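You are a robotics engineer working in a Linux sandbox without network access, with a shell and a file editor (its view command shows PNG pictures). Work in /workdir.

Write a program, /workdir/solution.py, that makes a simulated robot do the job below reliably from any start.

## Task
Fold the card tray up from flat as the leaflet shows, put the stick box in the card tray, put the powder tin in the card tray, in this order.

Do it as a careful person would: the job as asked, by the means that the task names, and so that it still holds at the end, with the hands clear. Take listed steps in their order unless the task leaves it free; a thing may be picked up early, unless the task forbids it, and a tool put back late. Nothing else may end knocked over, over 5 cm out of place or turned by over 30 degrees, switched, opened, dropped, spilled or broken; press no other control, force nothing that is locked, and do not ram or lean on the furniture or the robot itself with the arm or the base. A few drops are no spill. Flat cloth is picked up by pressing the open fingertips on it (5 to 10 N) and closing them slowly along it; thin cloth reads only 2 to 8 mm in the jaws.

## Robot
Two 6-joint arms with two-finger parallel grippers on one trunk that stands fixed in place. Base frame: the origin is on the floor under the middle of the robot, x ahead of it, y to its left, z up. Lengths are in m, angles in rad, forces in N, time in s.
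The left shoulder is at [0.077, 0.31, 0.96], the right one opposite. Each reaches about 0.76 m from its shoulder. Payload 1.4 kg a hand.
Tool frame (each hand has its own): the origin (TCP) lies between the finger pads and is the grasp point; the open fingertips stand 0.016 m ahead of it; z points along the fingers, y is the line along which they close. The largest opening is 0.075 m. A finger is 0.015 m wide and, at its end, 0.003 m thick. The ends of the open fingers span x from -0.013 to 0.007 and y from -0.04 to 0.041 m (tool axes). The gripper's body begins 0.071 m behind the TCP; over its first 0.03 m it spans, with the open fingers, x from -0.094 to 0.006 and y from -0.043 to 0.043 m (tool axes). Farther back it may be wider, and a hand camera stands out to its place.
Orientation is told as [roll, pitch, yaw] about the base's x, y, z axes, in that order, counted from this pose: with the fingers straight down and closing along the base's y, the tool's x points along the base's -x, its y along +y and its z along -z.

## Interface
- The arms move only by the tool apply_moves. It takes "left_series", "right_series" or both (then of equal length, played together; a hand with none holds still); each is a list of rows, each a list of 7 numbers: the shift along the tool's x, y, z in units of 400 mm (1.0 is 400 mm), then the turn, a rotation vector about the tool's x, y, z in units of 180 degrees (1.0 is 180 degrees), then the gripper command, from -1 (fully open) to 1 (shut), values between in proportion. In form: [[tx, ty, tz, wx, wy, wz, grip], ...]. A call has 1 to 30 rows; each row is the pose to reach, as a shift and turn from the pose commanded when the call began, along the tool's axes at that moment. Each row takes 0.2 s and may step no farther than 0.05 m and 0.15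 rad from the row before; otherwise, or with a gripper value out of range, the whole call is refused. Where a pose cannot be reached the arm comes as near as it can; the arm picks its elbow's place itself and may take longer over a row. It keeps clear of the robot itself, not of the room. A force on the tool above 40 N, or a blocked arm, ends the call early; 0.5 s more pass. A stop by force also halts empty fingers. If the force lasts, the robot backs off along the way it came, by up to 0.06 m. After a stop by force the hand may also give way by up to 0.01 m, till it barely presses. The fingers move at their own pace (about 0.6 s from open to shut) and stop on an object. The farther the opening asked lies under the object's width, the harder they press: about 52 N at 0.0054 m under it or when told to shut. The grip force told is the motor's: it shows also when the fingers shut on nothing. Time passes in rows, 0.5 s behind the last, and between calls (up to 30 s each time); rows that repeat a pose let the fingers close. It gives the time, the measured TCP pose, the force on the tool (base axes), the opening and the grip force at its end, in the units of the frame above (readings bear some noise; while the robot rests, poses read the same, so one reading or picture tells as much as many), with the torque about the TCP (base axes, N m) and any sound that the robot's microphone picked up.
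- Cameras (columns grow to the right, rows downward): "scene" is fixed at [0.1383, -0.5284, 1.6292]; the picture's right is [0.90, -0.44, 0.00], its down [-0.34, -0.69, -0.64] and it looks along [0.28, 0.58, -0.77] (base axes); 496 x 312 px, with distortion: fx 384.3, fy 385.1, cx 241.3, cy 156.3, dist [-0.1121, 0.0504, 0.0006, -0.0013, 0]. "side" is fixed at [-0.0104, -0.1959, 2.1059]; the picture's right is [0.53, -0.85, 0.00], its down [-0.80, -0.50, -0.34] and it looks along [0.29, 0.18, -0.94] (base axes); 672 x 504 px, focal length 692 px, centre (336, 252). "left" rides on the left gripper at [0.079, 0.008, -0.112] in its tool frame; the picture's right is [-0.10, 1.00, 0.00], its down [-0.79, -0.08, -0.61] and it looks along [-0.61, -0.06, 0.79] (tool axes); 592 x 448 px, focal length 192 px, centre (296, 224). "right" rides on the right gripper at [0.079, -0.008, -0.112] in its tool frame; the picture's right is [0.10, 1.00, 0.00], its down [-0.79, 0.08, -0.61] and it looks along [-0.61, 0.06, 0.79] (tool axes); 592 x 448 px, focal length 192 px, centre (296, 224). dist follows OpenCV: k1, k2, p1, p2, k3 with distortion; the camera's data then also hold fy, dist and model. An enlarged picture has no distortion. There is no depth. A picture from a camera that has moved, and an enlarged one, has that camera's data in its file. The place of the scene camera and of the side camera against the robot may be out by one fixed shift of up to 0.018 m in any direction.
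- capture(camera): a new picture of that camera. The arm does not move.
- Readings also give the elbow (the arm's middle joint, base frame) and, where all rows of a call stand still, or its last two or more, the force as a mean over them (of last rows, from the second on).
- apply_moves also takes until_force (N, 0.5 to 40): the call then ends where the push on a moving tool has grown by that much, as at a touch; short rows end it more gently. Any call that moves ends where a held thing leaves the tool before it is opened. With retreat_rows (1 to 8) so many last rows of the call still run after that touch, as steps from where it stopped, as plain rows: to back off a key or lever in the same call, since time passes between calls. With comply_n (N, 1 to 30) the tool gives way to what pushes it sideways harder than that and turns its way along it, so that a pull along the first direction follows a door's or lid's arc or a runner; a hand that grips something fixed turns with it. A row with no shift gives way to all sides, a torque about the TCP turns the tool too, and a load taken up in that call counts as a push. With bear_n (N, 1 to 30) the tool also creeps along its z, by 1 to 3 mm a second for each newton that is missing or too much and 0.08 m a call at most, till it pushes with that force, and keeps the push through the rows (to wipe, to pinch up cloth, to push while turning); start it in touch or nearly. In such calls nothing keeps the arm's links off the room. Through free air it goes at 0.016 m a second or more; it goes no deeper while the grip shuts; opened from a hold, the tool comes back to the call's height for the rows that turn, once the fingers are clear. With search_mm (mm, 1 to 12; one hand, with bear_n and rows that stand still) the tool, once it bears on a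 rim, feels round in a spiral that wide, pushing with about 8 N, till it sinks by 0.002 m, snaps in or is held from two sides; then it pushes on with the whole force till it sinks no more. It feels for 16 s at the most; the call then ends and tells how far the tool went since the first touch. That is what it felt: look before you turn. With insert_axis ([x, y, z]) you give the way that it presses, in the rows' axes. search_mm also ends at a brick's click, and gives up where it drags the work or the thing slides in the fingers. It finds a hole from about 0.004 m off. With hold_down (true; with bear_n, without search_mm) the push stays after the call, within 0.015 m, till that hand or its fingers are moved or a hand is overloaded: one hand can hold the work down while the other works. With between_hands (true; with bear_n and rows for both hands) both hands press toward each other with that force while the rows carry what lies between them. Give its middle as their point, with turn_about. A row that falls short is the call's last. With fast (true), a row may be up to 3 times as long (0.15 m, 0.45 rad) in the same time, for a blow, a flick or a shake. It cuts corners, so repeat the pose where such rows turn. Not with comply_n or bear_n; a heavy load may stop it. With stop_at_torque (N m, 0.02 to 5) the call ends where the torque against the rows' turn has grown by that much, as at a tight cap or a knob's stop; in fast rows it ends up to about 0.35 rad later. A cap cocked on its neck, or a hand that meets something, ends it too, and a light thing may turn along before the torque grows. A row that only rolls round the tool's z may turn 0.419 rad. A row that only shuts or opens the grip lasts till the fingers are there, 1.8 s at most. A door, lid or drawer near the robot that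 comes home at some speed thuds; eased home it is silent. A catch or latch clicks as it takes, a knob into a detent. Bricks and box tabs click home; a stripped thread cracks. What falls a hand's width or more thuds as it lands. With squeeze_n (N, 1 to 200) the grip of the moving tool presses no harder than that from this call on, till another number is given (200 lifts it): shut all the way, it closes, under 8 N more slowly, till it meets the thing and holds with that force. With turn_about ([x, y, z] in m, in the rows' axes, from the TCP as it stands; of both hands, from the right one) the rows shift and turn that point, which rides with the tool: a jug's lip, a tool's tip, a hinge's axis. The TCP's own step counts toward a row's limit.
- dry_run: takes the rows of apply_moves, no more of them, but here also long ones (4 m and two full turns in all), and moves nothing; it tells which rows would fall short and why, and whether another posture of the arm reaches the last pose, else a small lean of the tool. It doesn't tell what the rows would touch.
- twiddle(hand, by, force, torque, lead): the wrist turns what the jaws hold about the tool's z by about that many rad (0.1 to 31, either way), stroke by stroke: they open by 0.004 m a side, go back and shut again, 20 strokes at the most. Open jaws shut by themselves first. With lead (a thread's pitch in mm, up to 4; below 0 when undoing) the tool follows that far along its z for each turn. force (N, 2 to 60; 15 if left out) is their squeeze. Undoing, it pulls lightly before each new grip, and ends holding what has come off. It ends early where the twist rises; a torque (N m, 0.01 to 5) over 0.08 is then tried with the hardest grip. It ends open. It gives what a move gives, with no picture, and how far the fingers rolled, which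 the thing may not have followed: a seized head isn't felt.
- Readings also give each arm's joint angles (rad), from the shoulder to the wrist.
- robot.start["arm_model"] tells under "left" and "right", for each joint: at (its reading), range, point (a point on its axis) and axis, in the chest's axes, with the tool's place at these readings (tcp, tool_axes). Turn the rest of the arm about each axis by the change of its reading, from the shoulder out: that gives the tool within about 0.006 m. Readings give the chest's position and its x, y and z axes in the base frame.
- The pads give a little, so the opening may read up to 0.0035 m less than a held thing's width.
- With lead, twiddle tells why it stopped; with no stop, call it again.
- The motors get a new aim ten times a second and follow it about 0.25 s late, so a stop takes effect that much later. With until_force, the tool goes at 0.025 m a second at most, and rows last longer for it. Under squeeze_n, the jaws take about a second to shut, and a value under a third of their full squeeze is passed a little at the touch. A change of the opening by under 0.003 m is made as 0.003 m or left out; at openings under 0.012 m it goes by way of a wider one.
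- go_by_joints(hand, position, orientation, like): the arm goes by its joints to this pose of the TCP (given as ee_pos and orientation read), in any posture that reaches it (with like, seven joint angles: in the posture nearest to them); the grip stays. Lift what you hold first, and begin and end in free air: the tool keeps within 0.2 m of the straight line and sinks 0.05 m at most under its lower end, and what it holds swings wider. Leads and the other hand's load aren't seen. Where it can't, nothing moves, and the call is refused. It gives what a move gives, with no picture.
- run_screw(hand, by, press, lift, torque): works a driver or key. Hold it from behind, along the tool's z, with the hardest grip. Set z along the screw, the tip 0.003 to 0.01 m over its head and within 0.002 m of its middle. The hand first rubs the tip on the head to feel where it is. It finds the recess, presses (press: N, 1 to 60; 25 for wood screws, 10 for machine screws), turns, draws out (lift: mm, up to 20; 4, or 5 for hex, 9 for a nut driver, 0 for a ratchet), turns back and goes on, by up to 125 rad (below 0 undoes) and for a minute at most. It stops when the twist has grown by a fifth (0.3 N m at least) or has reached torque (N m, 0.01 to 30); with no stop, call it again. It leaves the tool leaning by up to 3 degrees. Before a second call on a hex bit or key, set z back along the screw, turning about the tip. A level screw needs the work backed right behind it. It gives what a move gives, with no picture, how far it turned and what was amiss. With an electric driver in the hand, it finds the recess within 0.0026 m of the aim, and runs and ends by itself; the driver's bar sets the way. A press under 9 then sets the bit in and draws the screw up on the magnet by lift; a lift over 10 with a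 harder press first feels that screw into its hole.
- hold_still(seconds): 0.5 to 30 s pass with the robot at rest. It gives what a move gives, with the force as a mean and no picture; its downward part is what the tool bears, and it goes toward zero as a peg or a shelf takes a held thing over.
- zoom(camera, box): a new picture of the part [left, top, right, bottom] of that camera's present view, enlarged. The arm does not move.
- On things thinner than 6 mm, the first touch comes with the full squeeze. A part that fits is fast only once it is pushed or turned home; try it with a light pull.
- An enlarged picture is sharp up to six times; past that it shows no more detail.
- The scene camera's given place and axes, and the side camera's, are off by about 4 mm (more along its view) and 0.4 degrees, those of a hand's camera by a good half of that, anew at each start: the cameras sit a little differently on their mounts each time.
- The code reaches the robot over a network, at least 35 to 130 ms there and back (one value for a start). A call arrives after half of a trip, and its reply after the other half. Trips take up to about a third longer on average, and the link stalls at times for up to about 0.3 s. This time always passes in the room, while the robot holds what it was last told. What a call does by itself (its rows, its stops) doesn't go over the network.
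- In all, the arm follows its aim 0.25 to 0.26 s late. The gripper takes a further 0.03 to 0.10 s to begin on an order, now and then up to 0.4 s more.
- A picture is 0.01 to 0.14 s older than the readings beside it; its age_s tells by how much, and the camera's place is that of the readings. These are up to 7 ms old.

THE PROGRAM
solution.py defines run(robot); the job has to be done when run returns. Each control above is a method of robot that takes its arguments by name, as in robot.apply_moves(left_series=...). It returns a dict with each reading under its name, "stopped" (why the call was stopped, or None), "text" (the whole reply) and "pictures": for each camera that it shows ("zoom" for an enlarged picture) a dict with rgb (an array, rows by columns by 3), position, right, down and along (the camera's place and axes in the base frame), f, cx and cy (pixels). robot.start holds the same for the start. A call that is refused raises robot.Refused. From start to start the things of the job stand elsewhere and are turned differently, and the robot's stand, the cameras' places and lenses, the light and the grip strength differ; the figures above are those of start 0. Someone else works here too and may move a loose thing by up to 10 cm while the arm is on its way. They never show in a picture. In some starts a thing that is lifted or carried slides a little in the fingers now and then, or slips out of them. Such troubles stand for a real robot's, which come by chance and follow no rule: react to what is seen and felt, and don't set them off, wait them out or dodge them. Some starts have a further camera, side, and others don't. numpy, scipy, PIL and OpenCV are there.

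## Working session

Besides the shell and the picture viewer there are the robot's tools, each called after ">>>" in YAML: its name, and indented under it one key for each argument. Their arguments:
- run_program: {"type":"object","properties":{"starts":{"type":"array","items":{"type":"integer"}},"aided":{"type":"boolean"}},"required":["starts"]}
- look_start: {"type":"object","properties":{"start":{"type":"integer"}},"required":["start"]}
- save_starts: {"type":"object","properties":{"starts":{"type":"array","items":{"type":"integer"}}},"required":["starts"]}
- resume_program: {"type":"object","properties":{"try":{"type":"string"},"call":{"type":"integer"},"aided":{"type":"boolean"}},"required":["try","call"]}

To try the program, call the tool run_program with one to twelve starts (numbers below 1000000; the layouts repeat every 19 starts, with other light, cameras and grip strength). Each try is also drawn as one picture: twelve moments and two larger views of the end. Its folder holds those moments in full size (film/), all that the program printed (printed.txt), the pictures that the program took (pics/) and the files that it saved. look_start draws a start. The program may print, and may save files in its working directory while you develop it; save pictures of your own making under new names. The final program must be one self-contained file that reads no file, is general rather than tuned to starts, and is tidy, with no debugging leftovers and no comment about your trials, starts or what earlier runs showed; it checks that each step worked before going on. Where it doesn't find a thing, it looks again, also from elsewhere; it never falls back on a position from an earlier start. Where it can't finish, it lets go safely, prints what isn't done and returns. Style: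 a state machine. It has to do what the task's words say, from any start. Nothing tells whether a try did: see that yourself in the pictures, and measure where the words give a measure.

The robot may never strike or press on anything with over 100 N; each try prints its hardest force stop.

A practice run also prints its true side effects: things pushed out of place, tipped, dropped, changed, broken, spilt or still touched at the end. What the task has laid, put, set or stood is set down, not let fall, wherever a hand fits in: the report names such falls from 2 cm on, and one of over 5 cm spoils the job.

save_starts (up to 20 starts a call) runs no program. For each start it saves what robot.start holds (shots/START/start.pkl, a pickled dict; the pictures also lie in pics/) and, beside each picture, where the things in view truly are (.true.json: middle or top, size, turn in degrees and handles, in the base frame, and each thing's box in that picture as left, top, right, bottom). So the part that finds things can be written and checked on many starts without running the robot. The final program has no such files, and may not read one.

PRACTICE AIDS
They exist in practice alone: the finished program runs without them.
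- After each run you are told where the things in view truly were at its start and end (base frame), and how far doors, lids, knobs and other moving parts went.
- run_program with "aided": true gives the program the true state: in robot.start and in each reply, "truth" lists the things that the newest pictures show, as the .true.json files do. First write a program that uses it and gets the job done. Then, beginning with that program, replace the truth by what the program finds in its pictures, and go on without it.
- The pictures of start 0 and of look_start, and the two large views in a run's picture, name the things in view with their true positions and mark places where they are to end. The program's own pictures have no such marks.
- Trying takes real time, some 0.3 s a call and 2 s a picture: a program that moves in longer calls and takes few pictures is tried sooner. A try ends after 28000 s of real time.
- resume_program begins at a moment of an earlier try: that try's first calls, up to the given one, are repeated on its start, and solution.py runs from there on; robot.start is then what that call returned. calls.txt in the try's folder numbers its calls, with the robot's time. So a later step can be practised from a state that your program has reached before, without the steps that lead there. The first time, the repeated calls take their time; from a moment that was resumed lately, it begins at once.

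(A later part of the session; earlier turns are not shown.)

```bash
cd /workdir && cat src/d_sight.py
```

```text
# ---------------------------------------------------------------------------------- pictures

def sample(image, pixels):
    """The image's two channels at these pixels; NaN outside it."""
    count = pixels.size // 2
    grid = np.resize(np.clip(pixels, -1e4, 1e4).astype(np.float32), (count // 1024 + 1, 1024, 2))
    found = cv2.remap(image, grid, None, cv2.INTER_LINEAR, borderValue=(np.nan,) * 4)
    return found.reshape(-1, 2)[:count].reshape(pixels.shape)


class View:
    """A picture from a hand's camera, as logarithms of brightness and warmth; NaN where an arm is."""

    def __init__(self, picture, tip, mount=0 * Z, covers=()):
        self.rgb, self.tip = picture['rgb'], tip
        self.focal, self.centre = picture['f'], vec(picture['cx'], picture['cy']) - 0.5
        axes = np.stack([picture[axis] for axis in ('right', 'down', 'along')], 1)
        self.read = Frame(picture['position'] + mount, Rotation.from_matrix(axes).as_matrix())
        red, green, blue = cv2.split(cv2.GaussianBlur(self.rgb.astype(np.float32), (0, 0), 0.6) + 12)
        self.tones = cv2.merge([np.log((red + green + blue) / 3 + 40), np.log((0.7 * red + 0.3 * green) / blue)])
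        mask = np.zeros(red.shape, np.uint8)
        for points in covers:
            points = points[(points - self.read.pos) @ self.read.rot[:, 2] > 0.02]
            if len(points) > 2:
                cv2.fillConvexPoly(mask, cv2.convexHull(self.pixels(self.read, points).astype(np.int32)), 1)
        self.tones[mask > 0] = np.nan

    def camera(self, error, frame=BASE):
        """Where the camera truly is, in that frame."""
        spin = turn(np.radians(error[3:]))
        pos = self.tip + error[:3] / 1000 + spin @ (self.read.pos - self.tip)
        return Frame((pos - frame.pos) @ frame.rot, frame.rot.T @ spin @ self.read.rot)

    def pixels(self, camera, points):
        local = (points - camera.pos) @ camera.rot
        return local[..., :2] / np.maximum(local[..., 2:], 1e-4) * self.focal + self.centre

    def at(self, camera, points):
        return sample(self.tones, self.pixels(camera, points))


# ---------------------------------------------------------------------------------- finding outlines

# Points on an outline (mm), the way out at each, and a judge of the tones inside less those outside.
# Where the outline faces the camera, it lies `drop` mm lower.
Pattern = namedtuple('Pattern', 'points outward judge drop', defaults=(0,))


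def any_step(difference):
    size = np.hypot(difference[..., 0], difference[..., 1])
    return size / (size + 0.12)


def step_of(brighter, warmer):
    return lambda difference: np.clip(difference @ (brighter, warmer), -1, 1)


def lines(judge, count, *sides):
    return Pattern(np.vstack([np.linspace(start, end, count) for start, end, _ in sides]),
                   np.repeat([outward for _, _, outward in sides], count, 0), judge)


def dark_box(difference):
    """Both long sides have to be darker and bluer than the ground; either end may bear a bright band."""
    marks = step_of(-1, -2)(difference)
    return np.hstack([np.minimum(marks[:, :8], marks[:, 8:16])] * 2 + [abs(marks[:, 16:]) / 2])


def on_tin(angle, height):
    return 22 * swung(U, V, angle) + height * Z


BOX, TIN, LEAFLET = 'stick box', 'powder tin', 'leaflet'
SIZES = {BOX: vec(105, 36, 22), TIN: vec(44, 44, 44)}
LEAFLET_SIZE, LEAFLET_UP = vec(420, 6, 328), swung(Z, V, 35)
BOX_TOP = lines(dark_box, 4, *[((u, sv * 18, 22), (u + 33, sv * 18, 22), sv * V) for sv in (-1, 1) for u in (-38, 5)],
                *[((su * 52.5, -14, 22), (su * 52.5, 14, 22), su * U) for su in (-1, 1)])._replace(drop=22)
# Short pieces of the edges of the tin's lid, foot and sides, as seen from along u.
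TIN_EDGES = vec(*[(on_tin(angle - 1, z), on_tin(angle + 1, z)) for z, half in ((44, 175), (0, 70)) for angle in range(-half, half + 1, 10)],
                *[(on_tin(angle, z - 0.4), on_tin(angle, z + 0.4)) for angle in (-85, 85) for z in range(4, 41, 6)])
FOOTPRINTS = {BOX: BOX_TOP.points * (1, 1, 0), TIN: vec(*(on_tin(angle, 0) for angle in range(0, 360, 15)))}
OPEN_FINGERS = lines(any_step, 8, *[(vec(*start) * (1, side, 1), vec(*end) * (1, side, 1), V) for side in (-1, 1) for start, end in (
    ((5, 40.5, 14), (5, 44.4, -8)), ((2.8, 37.4, 16), (-12, 38.5, 16)), ((-14, 38.6, 13), (-26, 38.4, -4)))])
LEAFLET_FOOT = lines(step_of(7, -4), 10, (-200 * U, -10 * U, -V), (10 * U, 200 * U, -V),
                     *[(su * 210 * U + 10 * LEAFLET_UP, su * 210 * U + 120 * LEAFLET_UP, su * U) for su in (-1, 1)])
CONVINCING = {BOX: 0.15, TIN: 0.35}
WITHIN_REACH = vec(0.46, 0, 0.74)
TABLE_RIM = lines(step_of(0, -5), 40, (-300 * U, 300 * U, V))


def grid(middle, step, *spans):
    return middle + np.stack(np.meshgrid(*(np.arange(-span, span + step / 2, step) for span in spans)), -1).reshape(-1, 3)


def search(sights, pattern, places, yaws, width):
    """For each yaw the score and frame of the place where the pattern fits best; the best of them first."""
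    found = []
    for yaw in yaws:
        points, outward = places[:, None] + pattern.points @ yawed(yaw).T / 1000, pattern.outward @ yawed(yaw).T / 1000
        marks = []
        for view, camera in sights:
            facing = ((camera.pos - points) * outward).sum(-1) > 0
            rim = points - (pattern.drop * facing)[..., None] * Z / 1000
            inside, outside = (view.pixels(camera, rim + way * outward) for way in (-width, width))
            blur = 0.7 * unit(outside - inside)
            marks.append(pattern.judge(sample(view.tones, inside - blur) - sample(view.tones, outside + blur)))
        marks = np.hstack(marks)
        scores = np.nansum(marks, 1) / (np.isfinite(marks).sum(1) + len(pattern.points) / 2)
        found.append((scores.max(), Frame(places[scores.argmax()], yawed(yaw))))
    return sorted(found, key=lambda entry: -entry[0])


def find_mount(view, tool):
    """How far, in tool axes, the camera sits from its given place, judged by the open fingers."""
    shift = 0 * Z
    for step in (0.001, 0.0002):
        shifts = grid(shift, step, *[8 * step] * 3)
        shift = search([(view, view.camera(NO_ERROR, tool))], OPEN_FINGERS, shifts, [0], 0.25)[0][1].pos
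    return -shift


def find_box(sight, places):
    score, foot = search([sight], BOX_TOP, places, range(0, 180, 15), 4)[0]
    for step, length, turns in ((2, 0.07, range(-12, 13, 3)), (1, 0.008, range(-4, 5))):
        places = foot.pos + grid(0 * Z, step / 1000, length, 0.007 * step, 0) @ foot.rot.T
        score, foot = search([sight], BOX_TOP, places, heading(foot.rot[:, 0]) + vec(*turns), step + 0.5)[0]
    return score, foot


def find_tin(sight, places):
    """The tin is shiny, so only the directions of its edges count; doubled angles make them lose their sign."""
    view, camera = sight
    slope = (cv2.Sobel(view.tones, -1, 1, 0) + 1j * cv2.Sobel(view.tones, -1, 0, 1)) * (1, 2) / 8
    doubled = (slope ** 2).sum(-1)
    grain = cv2.merge([doubled.real, doubled.imag]) / ((abs(slope) ** 2).sum(-1, keepdims=True) + 1e-4)

    def rate(image, spots, power):
        toward = unit((camera.pos - spots) * (1, 1, 0))
        axes = np.stack([toward, np.cross(Z, toward), Z + 0 * toward], 1) / 1000
        start, end = (view.pixels(camera, spots[:, None] + TIN_EDGES[:, k] @ axes) for k in (0, 1))
        marks = -(sample(image, (start + end) / 2) @ (1, -1j) * (unit(end - start) @ (1, 1j)) ** 2).real
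        return np.nansum(marks ** power, 1) / np.maximum(np.isfinite(marks).sum(1), 0.8 * len(TIN_EDGES))

    likely = places[np.argsort(-rate(cv2.GaussianBlur(grain, (0, 0), 1), places, 1))[:60]]
    places = (likely[:, None] + grid(0 * Z, 0.001, 0.003, 0.003, 0)).reshape(-1, 3)
    scores = rate(grain, places, 3)
    return scores.max(), Frame(places[scores.argmax()], np.eye(3))


def find_thing(sight, name, places):
    """How well the box or the tin was seen, which counts for less from afar, and its block."""
    score, foot = (find_box if name == BOX else find_tin)(sight, places)
    return score - math.dist(sight[1].pos, foot.pos) / 3, Block(foot.pos + SIZES[name] * Z / 2000, foot.rot, SIZES[name] / 2000)


def find_leaflet(sights, tray):
    """The leaflet leans behind the blank."""
    places = grid(tray.pos + 0.25 * U, 0.012, 0.2, 0.3, 0)
    score, foot = search(sights, LEAFLET_FOOT, places, range(-144, -35, 3), 9)[0]
    return score, Block(foot.pos + foot.rot @ LEAFLET_UP * LEAFLET_SIZE[2] / 2000,
                        foot.rot @ np.stack([U, np.cross(LEAFLET_UP, U), LEAFLET_UP], 1), LEAFLET_SIZE / 2000)


def find_rims(sights, tray):
    """Those of the table's front and side edges that are in sight, as frames whose v points off the table."""
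    def rim(yaw):
        return search(sights, TABLE_RIM, tray.pos + np.outer(np.arange(0.08, 0.7, 0.005), yawed(yaw) @ V), [yaw], 6)[0]

    tables = [[rim(yaw + side) for side in (0, 90, 180)] for yaw in range(-50, 51)]
    return [frame for score, frame in max(tables, key=lambda table: sum(score for score, _ in table)) if score > 0.15]


# ---------------------------------------------------------------------------------- following the tray

# Short pieces of the tray's edges. Each is a band between two `rims`, which are one line at a crease.
Edges = namedtuple('Edges', 'rims along outward panel fluted')
Match = namedtuple('Match', 'seen rims pixels normal offsets strength worth')
PIECE = 0.009
NAMES = list(panels(dict.fromkeys(HINGES, 0)))
CUT_SIDES = {'wall': (1,), 'ear': (1, 2, 3, 4, 5), 'outer': (0, 2), 'inner': (0, 1, 2)}


def tray_edges(folds):
    rows = []

    def add(start, end, across, outward, tabs=False, fluted=False):
        count = round(math.dist(start, end) / PIECE)
        middles = start + np.outer((np.arange(count) + 0.5) / count, end - start)
        middles += tabs * 0.0032 * np.outer(abs(abs(middles[:, 1]) - 0.035) < 0.013, outward)
        rows.append(np.hstack([middles + across, middles - across,
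                               np.tile([*(end - start) / count, *outward, NAMES.index(name), fluted], (count, 1))]))

    for name, (corners, axes) in panels(folds).items():
        ahead, hinge, normal = axes.T
        for side in CUT_SIDES.get(name[0], ()):
            start, end = corners[side], corners[(side + 1) % len(corners)]
            step, tabs = unit(end - start) @ axes, (name[0], side) == ('inner', 1)
            add(start, end, normal * CARD / 2000, hinge * step[0] - ahead * step[1], tabs, side < 3 and not tabs)
        if name in folds:
            half = min(folds[name], 120) / 2
            for depth in (1 / math.cos(math.radians(half)), -1):
                shift = swung(normal, ahead, half) * depth * CARD / 2000
                add(corners[0] + shift, corners[1 if name[0] == 'ear' else 3] + shift, 0 * Z, 0 * Z)
        else:
            for su, sv in itertools.product((-1, 1), repeat=2):
                add(vec(su * 102.3, sv * 21.3, CARD) / 1000, vec(su * 102.3, sv * 49.2, CARD) / 1000, 0.0023 * U, Z)
    rows = np.vstack(rows)
    return Edges(rows[:, :6].reshape(-1, 2, 3), rows[:, 6:9], rows[:, 9:12], rows[:, 12].astype(int), rows[:, 13] > 0)


def behind_card(points, eye, sheets, reach):
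    """Which rays from the eye meet one of the sheets before `reach` times the way to the points."""
    hidden, rays = np.zeros(len(points), bool), points - eye
    for corners, axes in sheets:
        share = (corners[0] - eye) @ axes[:, 2] / (rays @ axes[:, 2] + 1e-12)
        hits, outline = (eye + rays * share[:, None]) @ axes[:, :2], corners @ axes[:, :2]
        outward = (np.roll(outline, -1, 0) - outline) @ [[0, 1], [-1, 0]]
        hidden |= (share > 0) & (share < reach) & (hits @ outward.T < (outline * outward).sum(1)).all(1)
    return hidden


def edges_from(eye, folds):
    """The tray's edges from there: the rims that show, a way across, which are in sight and which are outline."""
    edges, sheets = tray_edges(folds), panels(folds).values()
    rays = edges.rims.mean(1) - eye
    nearer = np.linalg.norm(edges.rims - eye, axis=2).argmin(1)
    rims = np.stack([nearer, np.where((edges.outward * rays).sum(1) < 0, 1 - nearer, nearer)], 1)
    edges = edges._replace(rims=np.take_along_axis(edges.rims, rims[..., None], 1))
    points, across = edges.rims.mean(1) - 0.001 * unit(rays), unit(np.cross(edges.along, rays))
    bent = np.array([folds.get(name, 0) > 25 for name in NAMES])[edges.panel]
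    shown = (edges.outward.any(1) | bent) & ~behind_card(points, eye, sheets, 1)
    before, beyond = (behind_card(points + way * across, eye, sheets, 9) for way in (-0.005, 0.005))
    return edges, rims, across * np.where(beyond, -1, 1)[:, None], shown, before != beyond


def match_edges(view, camera, folds, reach):
    """For each piece in sight, how much the picture looks like it at offsets of up to `reach` pixels."""
    edges, rims, across, shown, outline = edges_from(camera.pos, folds)
    seen = np.flatnonzero(shown & np.isfinite(view.at(camera, edges.rims.mean(1))[:, 0]))
    ends, along = edges.rims[seen], edges.along[seen]
    line = view.pixels(camera, ends.mean(1)[:, None] + along[:, None] * np.linspace(-0.4, 0.4, 5)[:, None])
    pixels, normal = line[:, 2], unit((across[seen] @ camera.rot)[:, :2])
    half = np.minimum(abs(((view.pixels(camera, ends[:, 0]) - pixels) * normal).sum(1)), 5)
    offsets = np.arange(-reach - 9, reach + 9.1, 0.5)
    patch = sample(view.tones, line[:, :, None] + offsets[:, None] * normal[:, None, None])
    profile, flutes = patch.mean(1), patch[:, :, 18:-18, 0].var(1)
    if not len(seen):
        raise Trouble('the tray is out of sight')

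    def at(shift):
        columns = np.arange(18, len(offsets) - 18) + 2 * shift[:, None]
        return sample(profile, np.stack(np.broadcast_arrays(columns, np.arange(len(seen))[:, None]), -1))

    strength = sum(any_step((at(rim + 0.8) - at(rim - 0.8)) * (1, 1.5)) for rim in (-half, half)) / 2
    cooler = (at(-half - 2.5) - at(half + 2.5))[..., 1] / 0.25
    strength *= np.where(outline[seen, None], np.clip(0.4 + cooler, 0.1, 1), np.clip(1.6 - abs(cooler), 0.3, 1))
    strength = np.maximum(strength, ((half > 1.5) & edges.fluted[seen])[:, None] * flutes / (flutes + 0.02))
    # Pieces that fall on one another in the picture share their say.
    apart, run = pixels - pixels[:, None], (line[:, 4] - line[:, 0]) / 0.8
    overlap = (np.maximum(1 - abs(apply(apart, run)) / (run ** 2).sum(1)[:, None], 0)
               * np.exp(-(apply(apart, normal) / (2.5 + half + half[:, None])) ** 2) * (normal @ normal.T) ** 4)
    worth = np.minimum(np.linalg.norm(run, axis=1) / 8, 1.5) / overlap.sum(1)
    return Match(seen, rims[seen], pixels, normal, offsets[18:-18], np.nan_to_num(strength), worth)


class Fit:
    """Fits the arms' faults (36), the tray's place (4) and its folds to a view, given their covariance.

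    `link` takes these unknowns to what the view depends on: the hand's error (6), the place and the folds.
    """

    def __init__(self, view, error, link, tray, folds, doubt):
        self.view, self.error, self.link, self.tray, self.folds, self.doubt = view, error, link, tray, folds, doubt
        self.change = np.zeros(len(doubt))

    def state(self, more=0):
        change = self.link @ self.change + more
        return (self.error + change[:6], Frame(self.tray.pos + change[6:9] / 1000, yawed(change[9]) @ self.tray.rot),
                {hinge: self.folds[hinge] + step for hinge, step in zip(HINGES, change[10:])})

    def match(self, reach, angles=()):
        error, tray, folds = self.state()
        return match_edges(self.view, self.view.camera(error, tray), folds | dict(angles), reach)

    def rate(self, reach, angles=()):
        match = self.match(reach, angles)
        return (np.minimum(match.strength.max(1), 0.6) - 0.27) @ match.worth

    def slopes(self, match):
        """Pixels that each piece moves sideways for a unit of each unknown."""
        columns, rims = [], tray_edges(self.state()[2]).rims
        for index, nudge in enumerate(np.eye(len(self.link)) / 100):
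            error, tray, folds = self.state(nudge)
            moved = tray_edges(folds).rims if index >= 10 else rims
            pixels = self.view.pixels(self.view.camera(error, tray), moved[match.seen[:, None], match.rims].mean(1))
            columns.append(100 * ((pixels - match.pixels) * match.normal).sum(1))
        return np.stack(columns, 1) @ self.link

    def refine(self, reaches=(28, 12, 5)):
        """Each round starts from several guesses, draws each to the nearest edges and keeps the best."""
        prior, spread = np.linalg.inv(self.doubt), np.linalg.cholesky(self.doubt).T
        for reach in reaches:
            match = self.match(reach)
            slopes = self.slopes(match)
            peaks = match.strength * (match.strength >= cv2.dilate(match.strength, np.ones((1, 7))))
            order = np.argsort(-peaks)[:, :reach // 3 + 2]
            offsets, peaks = match.offsets[order], np.minimum(np.take_along_axis(peaks, order, 1), 0.6)
            steps = np.random.default_rng(0).normal(size=(2 * reach, len(prior))) @ spread * reach / 28
            steps[0] = 0
            for blur in np.geomspace(reach / 3, max(reach / 12, 0.8), 12):
                weights = peaks ** 4 * np.exp(-((offsets - (steps @ slopes.T)[..., None]) / blur) ** 2 / 2)
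                weights *= match.worth[:, None] / (weights.sum(2, keepdims=True) + 0.015)
                information = slopes.T * weights.sum(2)[:, None] @ slopes / (2 + blur ** 2) + prior
                pull = (weights * offsets).sum(2) @ slopes / (2 + blur ** 2) - self.change @ prior
                steps = np.linalg.solve(information, pull[..., None])[..., 0]
            changes = self.change + steps
            best = np.argmax(weights.sum((1, 2)) - (changes @ prior * changes).sum(1) / 4)
            self.change = changes[best]
        match = self.match(1)
        self.doubt_left = np.linalg.inv((information[best] + information[best].T) / 2)
        edges = tray_edges(self.state()[2])
        self.found, self.panel, self.points = match.strength.max(1) > 0.33, edges.panel[match.seen], edges.rims[match.seen, 0]
        self.score = self.rate(1)
        return self

    def scan(self, hinges, trials, margin):
        """Tries other angles for these hinges. Those far from the present ones have to win by the margin."""
        trials = [dict(zip(hinges, np.ravel(angles))) for angles in trials]
        free = np.r_[np.zeros(40), [hinge in hinges for hinge in HINGES]]
        doubt, rivals = self.doubt + np.diag(64 * free), [(self.score, self)]
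        scores = vec(*(self.rate(4, angles) for angles in trials)) - self.rate(4)
        for index in np.argsort(-scores)[:min(3, sum(scores > 0))]:
            rival = Fit(self.view, self.error, self.link, self.tray, self.folds | trials[index], doubt)
            rival.change = self.change * (1 - free)
            folds = rival.refine((10, 5)).state()[2]
            leap = sum(abs(folds[hinge] - self.folds[hinge]) for hinge in hinges)
            rivals.append((rival.score - np.interp(leap, (10, 40), (0.4, margin)), rival))
        return max(rivals, key=lambda entry: entry[0])[1]

    def share_found(self, world):
        """The share of the pieces in sight that were found; against the wooden floor they need not show."""
        error, tray, _ = self.state()
        eye = self.view.camera(error, tray).pos
        ground = eye + (self.points - eye) * eye[2] / (eye - self.points)[:, 2:]
        return self.found.sum() / max(1, sum(self.found | (world.on_table(tray.pos + ground @ tray.rot.T) > 0)))

    def pieces(self, names):
        return np.isin(self.panel, [NAMES.index(name) for name in names])

    def lost(self, names):
        """Whether these panels are in sight but not where they are thought to be."""
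        found = self.found[self.pieces(names)]
        return len(found) > 5 and found.mean() < 0.55


def likely_places(view, error, tray, folds, span, turns):
    """Places round the tray's last one where its outline parts warm card from cool table."""
    edges, _, across, shown, outline = edges_from(view.camera(error, tray).pos, folds)
    pieces = np.flatnonzero(shown & outline)[::2]
    pattern = Pattern(1000 * edges.rims[pieces].mean(1), across[pieces], step_of(0, 5))
    yaws = heading(tray.rot[:, 0]) + np.arange(-turns, turns + 1, 4)
    return [place for _, place in search([(view, view.camera(error))], pattern, grid(tray.pos, 0.01, span, span, 0), yaws, 8)[:3]]


class Eyes:
    """Keeps the world, and each hand's error against its readings, up to date from the hands' cameras."""

    PASSING = vec(2, 2, 2, 0.6, 0.6, 0.5)
    FAULTS = np.r_[PASSING, 8, 8, 8, 1, 1, 1, 0.7, 0.7, 0.7, 2, 2, 2]
    CREEP = vec(0.7, 0.7, 0.1, 0.3, *[2] * len(HINGES))
    ADRIFT = vec(15, 15, 0, 5, *[4] * len(HINGES))
    MARGINS = {'wall': 2.5, 'ear': 1.2, 'outer': 2.5}
    TRIALS = {'wall': range(0, 112, 3), 'ear': range(-15, 112, 3),
              'outer': [(outer, bend / 2, bend / 2) for outer in range(0, 91, 5) for bend in range(0, 181, 10)]}

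    def __init__(self, arms, world):
        self.arms, self.world = arms, world
        self.mount, self.unseen, self.seen_folds = {}, set(), dict(world.folds)
        self.doubt = np.diag(np.r_[self.FAULTS, self.FAULTS, 30, 30, 10, 8, np.zeros(len(HINGES))] ** 2)

    def error(self, hand, pose=None):
        """How far the fingertips lie off their reading, at that pose or where they are."""
        return fault_slopes(hand, *(pose or self.arms.pose(hand))[:2]) @ self.world.faults

    def view(self, hand):
        arms = self.arms
        picture, tool = arms.call('capture', camera=hand)['pictures'][hand], Frame(*arms.pose(hand))
        tip = tool.pos + tool.rot @ TIP / 1000
        if hand not in self.mount:
            self.mount[hand] = find_mount(View(picture, tip), tool)
        own, other = (arm_covers(each, joints(each, *arms.pose(each)), arms.opening(each), margin)
                      for each, margin in ((hand, 0.006), (OTHER[hand], 0.008)))
        return View(picture, tip, tool.rot @ self.mount[hand], own[:4] + other)

    def expect(self, folds=(), slide=4):
        """Notes what a stroke should have done, and that it may have slid the tray by so many mm."""
        self.world.folds.update(folds)
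        self.unseen.update(folds)
        self.doubt += np.diag(np.r_[np.zeros(36), slide, slide, 0, slide / 3, [7 * (hinge in folds) for hinge in HINGES]] ** 2)

    def look(self, hand, thoroughly=False):
        """Finds the tray anew; a thorough look also finds folds that are far off. Gives the view and its camera."""
        world, view = self.world, self.view(hand)
        passing = np.arange(6) + 18 * HANDS.index(hand)
        world.faults[passing] = self.doubt[passing] = self.doubt[:, passing] = 0
        self.doubt[passing, passing] = self.PASSING ** 2
        error, link = self.error(hand), block_diag(fault_slopes(hand, *self.arms.pose(hand)), np.eye(len(self.CREEP)))
        stiff = vec(1, 1, 1, 1, *(0.1 if hinge in world.fast_folds() else 1 for hinge in HINGES))

        def fits(places, folds, spread):
            doubt = self.doubt + np.diag(np.r_[np.zeros(36), spread * stiff] ** 2)
            return [Fit(view, error, link, place, folds, doubt).refine() for place in places]

        if world.tray is None:
            places = likely_places(view, error, Frame(WITHIN_REACH, yawed(-90)), world.folds, 0.28, 48)
            rivals = fits(places, world.folds, self.CREEP)
        else:
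            fit, *rivals = fits([world.tray], world.folds, self.CREEP) + fits([world.tray], world.folds, self.ADRIFT)
            if fit.found.mean() < 0.75 or self.doubt[36, 36] > 200:
                for folds in [world.folds] + [self.seen_folds] * (self.seen_folds != world.folds):
                    rivals += fits(likely_places(view, error, world.tray, folds, 0.13, 32), folds, self.ADRIFT)
            rivals = [fit] + [rival for rival in rivals if rival.score > fit.score + 3]
        fit = max(rivals, key=lambda rival: rival.score)
        for part in PARTS if thoroughly else ():
            fit = self.find_fold(fit, part)
        if fit.share_found(world) < 0.5:
            raise Trouble(f'the {hand} camera does not find the tray')
        _, world.tray, world.folds = fit.state()
        world.folds.update(world.fast_folds())
        self.seen_folds = dict(world.folds)
        world.faults, self.doubt = world.faults + fit.change[:36], fit.doubt_left
        return view, view.camera(self.error(hand))

    def find_fold(self, fit, part):
        kind, angle = part[0][0], fit.folds[part[0]]
        if part[0] in self.unseen:
            fit = fit.scan(part, self.TRIALS[kind], self.MARGINS[kind])
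        elif fit.lost(part) and angle > 15:
            fit = fit.scan(part, self.TRIALS[kind], 2 * self.MARGINS[kind])
        elif kind == 'wall' and angle > 50:
            fit = fit.scan(part, angle + np.arange(-12, 13, 3), 1)
        if fit.found[fit.pieces(part)].sum() > 6:
            self.unseen -= set(part)
        return fit

    def locate(self, name, sights, span):
        """Finds the box or the tin within `span` of where it was, or of the tray. Tells whether it did.

        A find counts for more where the thing was expected, and where other views find it too.
        """
        world, found = self.world, []
        middle = world.things.get(name, world.tray).pos * (1, 1, 0) + world.tray.pos * Z
        for reach, weight in [(span, 0.8)] + [(0.02, 1.0)] * (name in world.things):
            places = grid(middle, 0.008 if name == BOX else 0.004, reach, reach, 0)
            free = (world.on_table(places) > -0.02) & (world.before_leaflet(places) > 0) & (abs(places[:, 0] - 0.52) < 0.34)
            if name == TIN:
                free &= block_gap(places, world.things[BOX]) > 0.015
            found += [(*find_thing(sight, name, places[free]), weight) for sight in sights if free.any()]
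        score, block = max(((score * (weight + 0.2 * min(sum(math.dist(block.pos, other.pos) < 0.02 for _, other, _ in found), 3)), block)
                            for score, block, weight in found), key=lambda entry: entry[0], default=(0, None))
        if score > CONVINCING[name]:
            world.things[name] = block
        return score > CONVINCING[name]
```

```bash
cd /workdir && cat src/c_plan.py
```

```text
# ---------------------------------------------------------------------------------- strokes

# `point` (tool mm) goes to `at` (tray mm) at `pace` mm a row, pushes with `force`, then waits.
Way = namedtuple('Way', 'at stance opening point force pace wait', defaults=(TIP, 0 * Z, 20, 0))
Stroke = namedtuple('Stroke', 'cost hand ways')
Plan = namedtuple('Plan', 'score room hand ways pin')
NO_ERROR = np.zeros(6)
BASE = Frame(0 * Z, np.eye(3))
FINGER_FLEX = 0.8
PIN_FORCE = 20
CARD_FRICTION = 0.4
ROOMY = 20
CREASED = 12
TRUNK = Block(0.835 * Z, np.eye(3), vec(0.158, 1, 0.028)), Block(1.1 * Z, np.eye(3), vec(0.125, 1, 0.25))
# Points on the two edges of the shut fingers, from their tip.
BLADE = np.array([(x, side * (3 + up / 10 + up ** 2 / 330), -up) for up in range(0, 50, 4)
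                  for x in (7 + up / 18, -8 - up * 0.95) for side in (1, -1)])


def goal_of(tray, way, error=NO_ERROR):
    """The pose to ask of a hand whose fingertips lie off their reading by `error`."""
    rot, force = turn(-np.radians(error[3:])) @ tray.rot @ way.stance, way.force @ tray.rot.T
    flex = FINGER_FLEX * (force - rot[..., 2] * (force * rot[..., 2]).sum(-1, keepdims=True))
    tips = (way.at + apply(way.stance, TIP - way.point)) @ tray.rot.T + flex
    return Goal(tray.pos + (tips - rot @ TIP - error[:3]) / 1000, rot, way.opening,
                np.concatenate([force, np.cross(apply(rot, way.point) / 1000, force)], -1))


def stacked(ways):
    return Way(*map(np.array, zip(*ways)))


def fingertip(hold, toward, opening):
    """The tip's gripping edge on the finger that lies to that side."""
    return TIP + V * np.sign(hold[:, 1] @ toward) * opening / 2


def catch_ways(hinge, out, hold):
    """Gets a finger under a long wall's flat edge and swings it up to 30 degrees about the hinge.

    The fingertip lands on the table, slides lightly up to the edge and presses down beside it. It carries
    the edge by friction, far enough for the crease to keep some of the bend, and then takes a deeper bite.
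    """
    point, length = fingertip(hold, out, OPEN), 2 * FLOOR_V + WALL

    def beside(ahead, up, push=0, down=0, pace=20):
        return Way(hinge + out * (length + ahead) + Z * up, hold, OPEN, point, -Z * down - out * push, pace)

    def carry(angle, pace, push=7, lift=1, wait=0):
        ray = swung(out, Z, angle)
        force = lift * swung(out, Z, angle + 90) - push * ray
        return Way(hinge + ray * length, hold, OPEN, point, force, pace, wait)

    return [beside(10, 90), beside(10, 12), beside(9, -2, pace=2), beside(9, 0, 0, 6),
            beside(0, -3, 9, 1, 1), beside(0, -1, 9, 0, 0.5), beside(0, -3, 5, 12), beside(0, -3, 7, 5, 2),
            carry(0.8, 1), carry(6, 4), carry(17, 8, wait=3), carry(28, 8, wait=3),
            carry(14, 8, lift=0), carry(8, 8, 0, 0), beside(10, 16, pace=8), beside(10, 5, pace=5),
            beside(0, 5, 6, pace=3), carry(10, 4, 6), carry(20, 8, 6), carry(30, 8, 4)]


def slide_strokes(shift):
    """Draws the flat blank along under pressed fingertips; it trails straight behind them, and they lag."""
    way_out = unit(shift)
    shift = shift + 20 * way_out
    spot = way_out / max(abs(way_out[0]) / 100, abs(way_out[1]) / 90, 1e-9) + 2 * Z
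    for hand, web, lean in itertools.product(HANDS, range(0, 181, 30), (0, 15)):
        def at(point, force=0 * Z, pace=15):
            return Way(point, stance(web, lean * way_out), 0, TIP, force, pace)

        yield Stroke(lean / 5, hand, [at(spot + 85 * Z), at(spot + 12 * Z), at(spot, pace=2), at(spot, -10 * Z),
                                      at(spot, 4.5 * way_out - 10 * Z), at(spot + shift, 4.5 * way_out - 10 * Z, 6),
                                      at(spot + shift), at(spot + shift + 85 * Z)])


def grip_ways(u, sv, hold, folds):
    """Comes down round a creased long wall and shuts on it, which wedges it up; the hand lets itself be lifted."""
    out, hinge, start = sv * V, vec(u, sv * FLOOR_V, 2), round(min(folds['wall', sv], 44))

    def beside(angle, opening, shift=0 * Z, push=0):
        at = WALL * math.cos(math.radians(angle)) * out + max(WALL * math.sin(math.radians(angle - 8)) - 26, 1) * Z
        return Way(hinge + at + shift, hold, opening, fingertip(hold, out, opening), -push * out, 6 if push else 12)

    return ([beside(start, OPEN, 14 * out + up * Z) for up in (80, 0)]
            + [beside(angle, 3 + 24 / math.tan(math.radians(angle)), push=1.5) for angle in range(start + 10, 65, 10)]
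            + [Way(hinge + 30 * Z, hold, 0, pace=5, wait=0.5)])


def lift_strokes(sv, folds, lean):
    """Swings the floor up by this wall, about the far wall's crease, and ends with this wall gripped.

    A hand that leans sideways is twisted for the first bite, so that its fingertip's low corner leads.
    """
    out = sv * V
    for hand, u, side in itertools.product(HANDS, (75, 50, 20), (0, 12, 24)):
        twisted, hold = (turn(V * END[hand] * math.radians(side)) @ stance(90 + END[hand] * (90 - sv * twist), lean * out)
                         for twist in (min(side, 10), 0))
        hinge = vec(END[hand] * u, -sv * FLOOR_V, 0)
        if folds['wall', sv] < CREASED:
            ways = catch_ways(hinge, out, twisted)[:14] + catch_ways(hinge, out, hold)[14:]
            arc = (143, 124, OPEN, 4), (115, 138, OPEN, 3), (110, 124, OPEN, 2), (108, 124, 30, 1.5)
        else:
            ways, arc = grip_ways(hinge[0], sv, hold, folds), ((125, 75, 0, 0), (105, 108, 0, 0))
        ways += [Way(hinge + out * ahead + Z * up, hold, opening, fingertip(hold, out, opening), -out * push, 7)
                 for ahead, up, opening, push in arc]
        ways.append(Way(hinge + out * 82 + Z * 124, hold, 0, TIP, -out, 7, 6))
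        yield Stroke(side / 4 + (folds['wall', sv] < CREASED) * (folds['wall', sv] + 5), hand, ways)


def lifted_floor(tray, sv):
    """The block that the blank fills at the top of the lift."""
    rot = tray.rot @ turn(sv * U * math.radians(52))
    return Block(tray.pos + sv * (0.1 * rot[:, 1] - FLOOR_V / 1000 * tray.rot[:, 1]), rot, vec(0.234, 0.07, 0.002))


def lift_gap(tray, sv):
    """How far the blank stays from the robot's trunk while it is lifted."""
    hinge = -sv * FLOOR_V / 1000 * V
    points = np.vstack([(BLANK[sv * (BLANK - hinge)[:, 1] > 0] - hinge) @ turn(sv * U * angle).T + hinge
                        for angle in np.radians(range(15, 60, 8))])
    return np.min([block_gap(tray.pos[..., None, :] + points @ tray.rot.T, block) for block in TRUNK], (0, -1))


def drag_strokes(folds):
    """Grips a long wall, to move the tray by it."""
    for hand, sv, u, side in itertools.product(HANDS, (-1, 1), (0, 45), (0, 15, 30)):
        yield Stroke(side / 5 + u / 20 + abs(folds['wall', sv] - 90) / 2, hand,
                     grip_ways(END[hand] * u, sv, stance(90 + 90 * END[hand], END[hand] * side * U), folds))


def wall_strokes(sv, folds):
    """Grips a long wall and tips it inward; then the outer finger alone presses it right over."""
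    out = sv * V
    for hand, u, side, tip in itertools.product(HANDS, (80, 55, 30), (0, 15, 25), (27, 20)):
        upright, hinge = stance(90 + 90 * END[hand], END[hand] * side * U), vec(END[hand] * u, sv * FLOOR_V, 2)

        def tipped(angle):
            return turn(sv * U * math.radians(angle)) @ upright

        def press(angle, lean, push, wait=0):
            return Way(hinge + 44 * swung(out, Z, angle) + out + Z, tipped(lean), 28, fingertip(upright, out, 28),
                       push * swung(out, Z, angle + 90 + max(angle - 120, 0) / 2), 6, wait)

        ways = grip_ways(hinge[0], sv, upright, folds)
        ways.append(Way(hinge + 34 * swung(out, Z, 90 + tip), tipped(tip), 0, pace=8, wait=5))
        ways += [press(122, tip, 3.5), press(135, tip, 6), press(149, 20, 15, 15), press(125, 15, 3)]
        ways += [Way(hinge + 6 * out + up * Z, upright, 50, pace=12) for up in (42, 95)]
        yield Stroke(side / 5 + (27 - tip) / 2, hand, ways)


def ear_strokes(su, sv, folds, depth):
    """Sweeps an ear in with shut fingers. A touch low down and far out is best: it spares the wall."""
    rise, inward = (swung(sv * V, Z, min(folds['wall', sv], 90) + more) for more in (0, 90))
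    root, start = vec(su * EAR_U, sv * FLOOR_V, 0) + 24 * rise, folds['ear', su, sv]
    for web, side, back in itertools.product(range(120, -31, -30), (0, 15, 30), (-8, 0, 12, 24)):
        hold, ways, cost = stance(90 + su * web, (su * side, -back, 0)), [], side / 30 + abs(back) / 24
        blade = BLADE @ hold.T
        blade = blade[blade[:, 2] < 28]
        path = [(start, 14, 66, 0), (start, 14, 0, 0)] + [(angle, 0, 0, 0) for angle in np.linspace(start, 105, 5)]
        for angle, clear, up, wait in path + [(128, 0, 0, 0), (depth, 0, 0, 10), (125, 0, 0, 0), (100, 3, 0, 0),
                                              (80, 8, 0, 0), (80, 8, 66, 0)]:
            along, push = (swung(su * U, inward, angle + more) for more in (0, 90))
            touch = blade[(blade @ push).argmax()]
            at = root + (50 - touch @ along / 2) * along - push * (touch @ push + clear) + Z * up
            ways.append(Way(at, hold, 0, force=push * (not clear), pace=12, wait=wait))
            cost += (touch[2] / 20 + touch @ push / 8) * (angle < 40) + max(-touch @ along - 12, 0) / 20
        yield Stroke(cost, LEFT if su < 0 else RIGHT, ways)


def end_stances(su, side):
    for back in (0, 10, 20, 30):
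        yield back / 4, turn(U * math.radians(back)) @ stance(90, su * side * U)


def on_flap(su, outer, bend, along, off=0):
    """A point of an inner wall, `off` mm before the face that ends up inside the tray."""
    out, top = su * U, min(0.7 * bend, 90)
    return (out * FLOOR_U + Z * CARD / 2 + OUTER * swung(out, Z, outer) + TOP * swung(out, Z, outer + top)
            + along * swung(out, Z, outer + bend) + off * swung(out, Z, outer + bend - 90))


def raise_strokes(su):
    """Scoops an end flap up, stands it against the long walls and breaks its upper crease."""
    out = su * U
    for lean, (cost, upright) in itertools.product((25, 15), end_stances(su, 0)):
        def push(at, force=0, wait=0, lean=lean):
            hold = turn(su * V * math.radians(lean)) @ upright
            return Way(at, hold, OPEN, fingertip(hold, out, OPEN), -out * force, 8 if force else 15, wait)

        def under(angle, bite, clear=0):
            return out * (FLOOR_U + clear) + FLAP * swung(out, Z, angle) - bite * swung(Z, out, lean)

        ways = [push(under(14, 26, 22) + 80 * Z), push(under(14, 26, 22) + 6 * Z), push(under(14, 26), 1.5)]
        ways += [push(under(angle, bite), 1.5) for angle, bite in ((28, 24), (45, 22), (60, 24), (75, 28))]
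        ways += [push(on_flap(su, 88, 12, 25, 2), 2, lean=10), push(on_flap(su, 90, 35, 25, 2), 4, lean=5),
                 push(on_flap(su, 90, 60, 30, 2), 3, 12, 5), push(on_flap(su, 70, 45, 30, 2), lean=5),
                 push(on_flap(su, 50, 30, 30, 12), lean=5), push(on_flap(su, 50, 30, 30, 12) + 50 * Z, lean=5)]
        yield Stroke(cost + (25 - lean) / 2, LEFT if su < 0 else RIGHT, ways)


def roll_strokes(su, folds):
    """Rolls the inner wall over with one finger, then pinches the double wall till its tabs take."""
    out, outer, bend = su * U, folds['outer', su], folds['top', su] + folds['inner', su]
    for cost, upright in end_stances(su, 0):
        def press(outer, bend, off=2, shift=0 * Z, down=0, opening=66, pace=6, along=40, push=0):
            hold = turn(su * V * math.radians(np.clip(115 - outer - bend, 0, 15))) @ upright
            return Way(on_flap(su, outer, bend, along, off) + shift, hold, opening, fingertip(hold, -out, opening),
                       -down * Z - push * out, pace)

        overhang = max(0, (INNER - 28) * math.cos(math.radians(outer + bend)))
        ways = [press(outer, bend, 2, (overhang + clear) * out + up * Z, pace=15, along=28)
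                for clear, up in ((24, 55), (24, 0), (3, 0))]
        for slope, along in ((100, 28), (130, 30), (155, 34), (175, 38)):
            risen = min(outer + 0.48 * (slope - outer - bend), 86)
            if slope > outer + bend:
                ways.append(press(risen, slope - risen, down=1, along=along, push=1))
        ways += [press(86, 112, down=4), press(86, 126, down=4, opening=56)]
        ways += [press(87, 137, 1, down=3, opening=44, pace=4), press(88, 146, 1, down=3, opening=38, pace=4)]
        ways.append(Way(out * (FLOOR_U - 3.3) + Z * 19, upright, 0, pace=8, wait=3))
        yield Stroke(cost, LEFT if su < 0 else RIGHT, ways)


def seat_strokes(su):
    """Presses on a double wall's ridge with both fingertips, which drives its tabs home."""
    hand = LEFT if su < 0 else RIGHT
    for side in (0, 12):
        ridge = Way(vec(su * 104, 0, 62), stance(90 + 90 * su, su * side * U), 40, pace=2)
        above, near = (ridge._replace(at=ridge.at + up * Z, pace=15) for up in (40, 10))
        yield Stroke(side / 3, hand, [above, near, ridge, ridge._replace(force=-26 * Z, wait=6), ridge, above])


def carry_strokes(name, start, end):
    """Takes the box or the tin from one frame to another: four ways to pick it up, four to set it down."""
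    headings = range(0, 360, 180 if name == BOX else 30)
    askew = itertools.product((0, -20, 20, -40, 40), (0, -15, 15)) if name == BOX else [(0, 0)]
    for hand, web, pitch, (skew, roll) in itertools.product(HANDS, headings, (0, -15, 15, -30, -45, -54), askew):
        pitched = turn(V * math.radians(pitch))
        hold = start.rot @ yawed(web + skew) @ turn(U * math.radians(roll)) @ pitched @ DOWN
        point = TIP - (7 if name == BOX else 14) * Z
        middle, loose = Z * (SIZES[name][2] / 2 + 1 + abs(roll) / 4), SIZES[name][1] + 16
        ways = [Way(start.pos + middle + up * (Z - hold[:, 2] * (1, 1, 0)), hold, opening, point, pace=pace, wait=wait)
                for up, opening, pace, wait in ((75, OPEN, 20, 0), (0, OPEN, 8, 0.5), (0, 0, 8, 1), (95, 0, 10, 0))]
        for end_web in headings[::1 if name == BOX else 3]:
            hold, down = end.rot @ yawed(end_web) @ pitched @ DOWN, end.pos + middle
            yield Stroke(abs(pitch) / 5 + abs(skew) / 4 + abs(roll) / 2, hand, ways + [
                Way(down + 95 * Z, hold, 0, point), Way(down + 12 * Z, hold, 0, point, pace=10),
                Way(down, hold, 0, point, -2 * Z, 2), Way(down, hold, loose, point, wait=1),
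                Way(down + 95 * Z, hold, loose, point, pace=10)])


def pin_ways(across):
    """The ways to pin the card, on lines along the tray that lie at these v."""
    leans = [0 * U] + [tip * swung(U, V, toward) for tip in (14, 28, 40) for toward in range(-210, 31, 30)]
    ways = []
    for web, lean, opening in itertools.product(range(-30, 211, 30), leans, (0, 40)):
        hold = stance(web, lean)
        if opening == 0 or abs(hold[2, 1]) > 0.3:
            point = fingertip(hold, -Z, opening) - U * np.clip(40 * hold[2, 0], -8, 8)
            ways += [Way(vec(u, v, CARD), hold, opening, point, -PIN_FORCE * Z)
                     for u in (-80, -50, -20, 0, 20, 50, 80) for v in across]
    return stacked(ways)


def wall_grips(sides, angle):
    """The ways to hold a long wall at this angle, pressing the tray down by it."""
    ways = []
    for sv, web, side, u in itertools.product(sides, (-1, 1), (-25, -12, 0, 12), (-90, -80, -70, -50, -20, 10, 40)):
        hold = turn(U * sv * math.radians(angle - 90)) @ stance(90 - 90 * web, web * side * U)
        ways.append(Way(vec(web * u, sv * FLOOR_V, 0) + 30 * swung(sv * V, Z, angle), hold, 0, TIP, -14 * Z))
    return stacked(ways)


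FLOOR_PINS = pin_ways((-40, -20, 0, 20))
WALL_PINS = {sv: pin_ways([sv * (FLOOR_V + 25)]) for sv in (-1, 1)}


def same_hold(pins, pin):
    return (abs(pins.at - pin.at) < 4).all(-1) & (abs(pins.stance - pin.stance) < 0.1).all((-1, -2)) & (pins.opening == pin.opening)


def hardest_push(ways):
    return max(ways, key=lambda way: np.linalg.norm(way.force[:2]))


def pin_grip(pins, ways):
    """For each pin, in hundredths, how much of the tray's friction on the table the stroke leaves."""
    push = hardest_push(ways)
    spread = np.hypot(FLOOR_U, FLOOR_V) - (pins.at[:, 0] / 13) ** 2
    twist = np.cross(push.at - pins.at, push.force)[:, 2] / spread
    return 100 - 100 * np.hypot(twist, np.linalg.norm(push.force[:2]) / 3) / (CARD_FRICTION * PIN_FORCE)


def own_room(q, balls):
    """How far, in mm, an arm is from the trunk and its limits; a joint's degree counts as two.

    What is lower than the trunk's beam has had to pass it on the way down.
    """
    passing = np.maximum(balls, (-1, -1, TRUNK[0].pos[2]))
    trunk = (np.minimum(*(block_gap(passing, block) for block in TRUNK)) - RADII)[..., :len(HAND_BALLS)].min(-1)
    longest, length = ((UPPER_ARM + FOREARM) * np.cos((elbow - FOREARM_BEND) / 2) for elbow in (JOINT_LOW[2], q[..., 2]))
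    return np.minimum(1000 * np.minimum(trunk, longest - length), 2 * np.degrees(joint_room(q)))


def between(start, end, share):
    return Frame(start.pos + (end.pos - start.pos) * share, start.rot @ turn(rotvec(start.rot.T @ end.rot) * share))


def apart(tray, other):
    """How far, in mm, the tray's ends move from one place to the other."""
    return 1000 * max(math.dist(*(place.pos + 0.15 * su * place.rot[:, 0] for place in (tray, other))) for su in (-1, 1))


def footprint(name, place):
    return place.pos[..., None, :] + FOOTPRINTS[name] @ place.rot.T / 1000


class World:
    """What is known of the tray, of what stands round it, of the arms' faults, and of ways that have failed."""

    def __init__(self):
        self.tray = self.bench = None
        self.folds = dict.fromkeys(HINGES, 0.0)
        self.things, self.rims, self.failed = {}, [], []
        self.faults = np.zeros(36)

    def latched(self, su):
        outer, top, inner = (self.folds[hinge] for hinge in FLAPS[su])
        return outer > 78 and top + inner > 160

    def folded(self):
        return self.latched(-1) and self.latched(1)

    def wall_angle(self):
        """Long walls are held a little short of upright, which lifts their ears, till an end ties them."""
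        return 90 if self.latched(-1) or self.latched(1) else 86

    def fast_folds(self):
        """The folds that keep their angle whatever brushes them: of latched ends, and of ends never bent."""
        folds = {}
        for su, flap in FLAPS.items():
            if self.latched(su):
                folds |= dict.fromkeys(flap + [('ear', su, -1), ('ear', su, 1)], 90.0)
            elif sum(self.folds[hinge] for hinge in flap) < 8:
                folds |= dict.fromkeys(flap, 0.0)
        return folds

    def on_table(self, points):
        """How far inside the table's edges these points are."""
        return np.min([1 + 0 * points[..., 0]] + [(rim.pos - points) @ rim.rot[:, 1] for rim in self.rims], 0)

    def before_leaflet(self, points):
        leaflet = self.things[LEAFLET]
        return block_gap(points, Block(leaflet.pos + 0.3 * leaflet.rot[:, 1], leaflet.rot, leaflet.half + 0.3 * V))

    def in_tray(self, place):
        """A place on the table, in the tray's frame."""
        return Frame((place.pos - self.tray.pos) @ self.tray.rot * (1000, 1000, 0), self.tray.rot.T @ place.rot)

    def outline(self, name):
        """A thing's footprint in the tray's frame."""
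        return 1000 * (footprint(name, self.things[name]) - self.tray.pos) @ self.tray.rot[:, :2]

    def inside(self, name):
        return (abs(self.outline(name)) < (105, 70)).all()

    def packing_place(self, name):
        """The box goes to the left; the tin goes in the middle of the room that is left beside it."""
        u = -28 if name == BOX else (self.outline(BOX)[:, 0].max() + INSIDE_U) / 2
        return Frame(vec(u, 0, CARD), np.eye(3))

    def out_of_the_way(self, points, bench):
        """The gap from these points to the blank on its way to the bench, and to the fingers at its ends."""
        blocks = [Block(*between(self.tray, bench, share), half) for share in (0.35, 0.7, 1)
                  for half in (vec(0.234, 0.066, 1), vec(0.162, 0.122, 1))]
        blocks.append(Block(bench.pos + 0.02 * bench.rot[:, 1], bench.rot, vec(0.28, 0.04, 1)))
        return np.min([block_gap(points, block) for block in blocks], (0, -1))

    def choose_bench(self):
        """The place for folding: square before the robot, on the table, and clear of other things."""
        def cost(bench):
            def ring(u, v):
                return bench.pos + grid(0 * Z, 1, 1, 1, 0) * (u, v, 0) @ bench.rot.T

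            reach = max(math.dist(SHOULDER[hand][:2], (bench.pos + bench.rot @ (0.08 * END[hand], 0.066, 0))[:2]) for hand in HANDS)
            awkward = np.r_[(bench.pos[:2] - (0.385, 0)) / (0.035, 0.05), heading(bench.rot[:, 1]) / 12,
                            np.minimum([(0.515 - reach) / 0.006, self.on_table(ring(0.11, 0.085)).min() / 0.015,
                                        (ring(0.11, 0.066)[:, 0].min() - 0.29) / 0.015,
                                        (self.before_leaflet(ring(0.165, 0.11)).min() - 0.03) / 0.005], 0)]
            return awkward @ awkward + 2 * len(self.in_the_way(bench, 0.012))

        places = grid(vec(0.41, 0, self.tray.pos[2]), 0.015, 0.09, 0.12, 0)
        benches = sorted((Frame(pos, yawed(yaw)) for pos in places for yaw in range(-114, -65, 6)), key=cost)
        self.bench = next((bench for bench in benches[:40]
                           if all(self.free_place(name, bench)[0] > 0.01 for name in self.in_the_way(bench))), benches[0])

    def lifting_place(self):
        """A place near the bench where the blank, turned as it is, lies clear and can be lifted."""
        places = grid(self.bench.pos, 0.01, 0.12, 0.12, 0)
        outline = places[:, None] + BLANK @ self.tray.rot.T
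        room = np.min([self.before_leaflet(outline)] + [block_gap(outline, self.things[name]) + 0.015 for name in SIZES], (0, -1))
        room = np.minimum(room, np.max([lift_gap(Frame(places, self.tray.rot), sv) - 0.01 for sv in (-1, 1)], 0))
        return Frame(places[np.argmax(np.minimum(room, 0.025) - np.linalg.norm(places - self.bench.pos, axis=1) / 5)], self.tray.rot)

    def in_the_way(self, bench, gap=0.004):
        return [name for name in SIZES if self.out_of_the_way(footprint(name, self.things[name]), bench) < gap]

    def free_place(self, name, bench):
        """The room at the nearest place on the table where this thing is out of the way, and that place."""
        thing, other = self.things[name], self.things[TIN if name == BOX else BOX]
        places, found = grid(thing.pos, 0.01, 0.35, 0.2, 0), []
        for yaw in range(-90, 90, 15) if name == BOX else [0]:
            points = footprint(name, Frame(places, yawed(yaw) @ thing.rot))
            room = np.min([self.out_of_the_way(points, bench), self.on_table(points).min(-1) - 0.005,
                           block_gap(points, Block(*self.tray, vec(0.234, 0.125, 1))).min(-1) + 0.01,
                           self.before_leaflet(points).min(-1) - 0.03, block_gap(points, other).min(-1) - 0.03,
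                           places[:, 0] - 0.25, 0.62 - places[:, 0]], 0)
            scores = np.minimum(room, 0.03) - np.linalg.norm(places - thing.pos, axis=1) / 30 - abs(yaw) / 30000
            found.append((scores.max(), Frame(places[scores.argmax()], yawed(yaw) @ thing.rot)))
        return max(found, key=lambda entry: entry[0])

    def plan_carry(self, name, packing):
        """Plans to carry a thing into the tray; to a free place if it is not to be packed, or cannot be in one go."""
        def plan_to(end):
            return self.plan(carry_strokes(name, self.in_tray(self.things[name]), end), touched=[name])

        direct = packing and plan_to(self.packing_place(name))
        if direct and direct.room > 0:
            return direct
        aside = plan_to(self.in_tray(self.free_place(name, self.bench)[1]))
        return direct if direct and direct.room > min(aside.room, 0) - 4 else aside

    def postures(self, hand, ways, obstacles):
        """The room that the arm has at each way, and its balls there: as it truly stands, is aimed, and reads."""
        goal, (_, steady, offsets) = goal_of(self.tray, ways), self.faults.reshape(2, 3, 6)[HANDS.index(hand)]
        read = joints(hand, *goal_of(self.tray, ways, steady)[:2]) - np.radians(offsets)
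        q = np.stack([joints(hand, goal.pos, goal.rot), strained(hand, read, goal.wrench), read])
        balls = arm_balls(hand, q, goal.opening)
        return np.minimum(self.clearance(balls[0], obstacles), own_room(q, balls).min(0)), balls

    def obstacles(self, touched=()):
        """Blocks to keep clear of, each with the first ball that has to, and a gap that it is let off."""
        blocks = self.things | panel_blocks(self.tray, self.folds)
        return [(block, len(FINGER_BALLS) * (name in touched), 0.01 * (name in self.folds)) for name, block in blocks.items()]

    def clearance(self, balls, obstacles):
        """How far, in mm, an arm is from the table and the obstacles."""
        gaps = [(balls[..., 2] - RADII - self.tray.pos[2])[..., 8:]]
        gaps += [(block_gap(balls, block) - RADII + slack)[..., first:] for block, first, slack in obstacles]
        return 1000 * np.concatenate(gaps, -1).min(-1)

    def distrust(self, ways):
        return 8 * sum(same_hold(ways, way) for way in self.failed)

    def plan(self, strokes, pins=None, swept=(), touched=HINGES, held=None):
        """The stroke, and the place for the other hand to pin the tray, that leave most room."""
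        ranked, obstacles = [], self.obstacles(touched)
        for cost, hand, ways in strokes:
            room, balls = self.postures(hand, stacked(ways), obstacles)
            pressed = [self.tray.pos + self.tray.rot @ way.at / 1000 for way in ways if way.at[2] < 0]
            room = min(room.min(), ROOMY, *(1000 * self.on_table(point) for point in pressed))
            ranked.append((room, cost + self.distrust(ways[0]), hand, ways, balls))
        ranked.sort(key=lambda entry: entry[1] - entry[0])
        if pins is None:
            room, cost, hand, ways, _ = ranked[0]
            return Plan(room - cost, room, hand, ways, None)
        best, known = Plan(-math.inf, None, None, None, None), {}
        pins = pins._replace(force=pins.force - hardest_push(ways).force * vec(1, 1, 0) / 2)
        costs = 8 * np.linalg.norm(pins.stance[:, :2, 2], axis=1) + np.abs(pins.at - pins.at.mean(0)) @ vec(0.025, 0.07, 0)
        costs += self.distrust(pins) - (8 * same_hold(pins, held) if held else 0)
        obstacles = self.obstacles(HINGES[:2] if pins.at[0, 2] > 20 else ()) + [(block, 0, 0.01) for block in swept]
        for room, cost, hand, ways, balls in ranked[:12]:
            if room - cost - costs.min() <= best.score:
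                break
            if hand not in known:
                known[hand] = self.postures(OTHER[hand], pins, obstacles)
            free, pinning = known[hand]
            nearest = balls[1, np.argmax(END[hand] * balls[1, :, :len(HAND_BALLS), 1].mean(-1))]
            free = np.min([np.minimum(free, room), pin_grip(pins, ways) / 2, 1000 * arm_gap(pinning[0], nearest),
                           END[hand] * (hardest_push(ways).at[0] - pins.at[:, 0]),
                           1000 * self.on_table(self.tray.pos + pins.at @ self.tray.rot.T / 1000)], 0)
            order = np.argsort(costs - free)
            for some in np.array_split(order, len(order) // 40)[:40]:
                if free[some[0]] - costs[some[0]] - cost <= best.score:
                    break
                gaps = [1000 * arm_gap(standing[some], moving) for standing, moving in zip(pinning, balls[[0, 1, 1]])]
                rooms = np.min([free[some], *gaps], 0)
                pick = np.argmax(rooms - costs[some])
                if rooms[pick] - costs[some[pick]] - cost > best.score:
                    pin = Way(*(field[some[pick]] for field in pins))
                    best = Plan(rooms[pick] - costs[some[pick]] - cost, rooms[pick], hand, ways, pin)
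        return best
```

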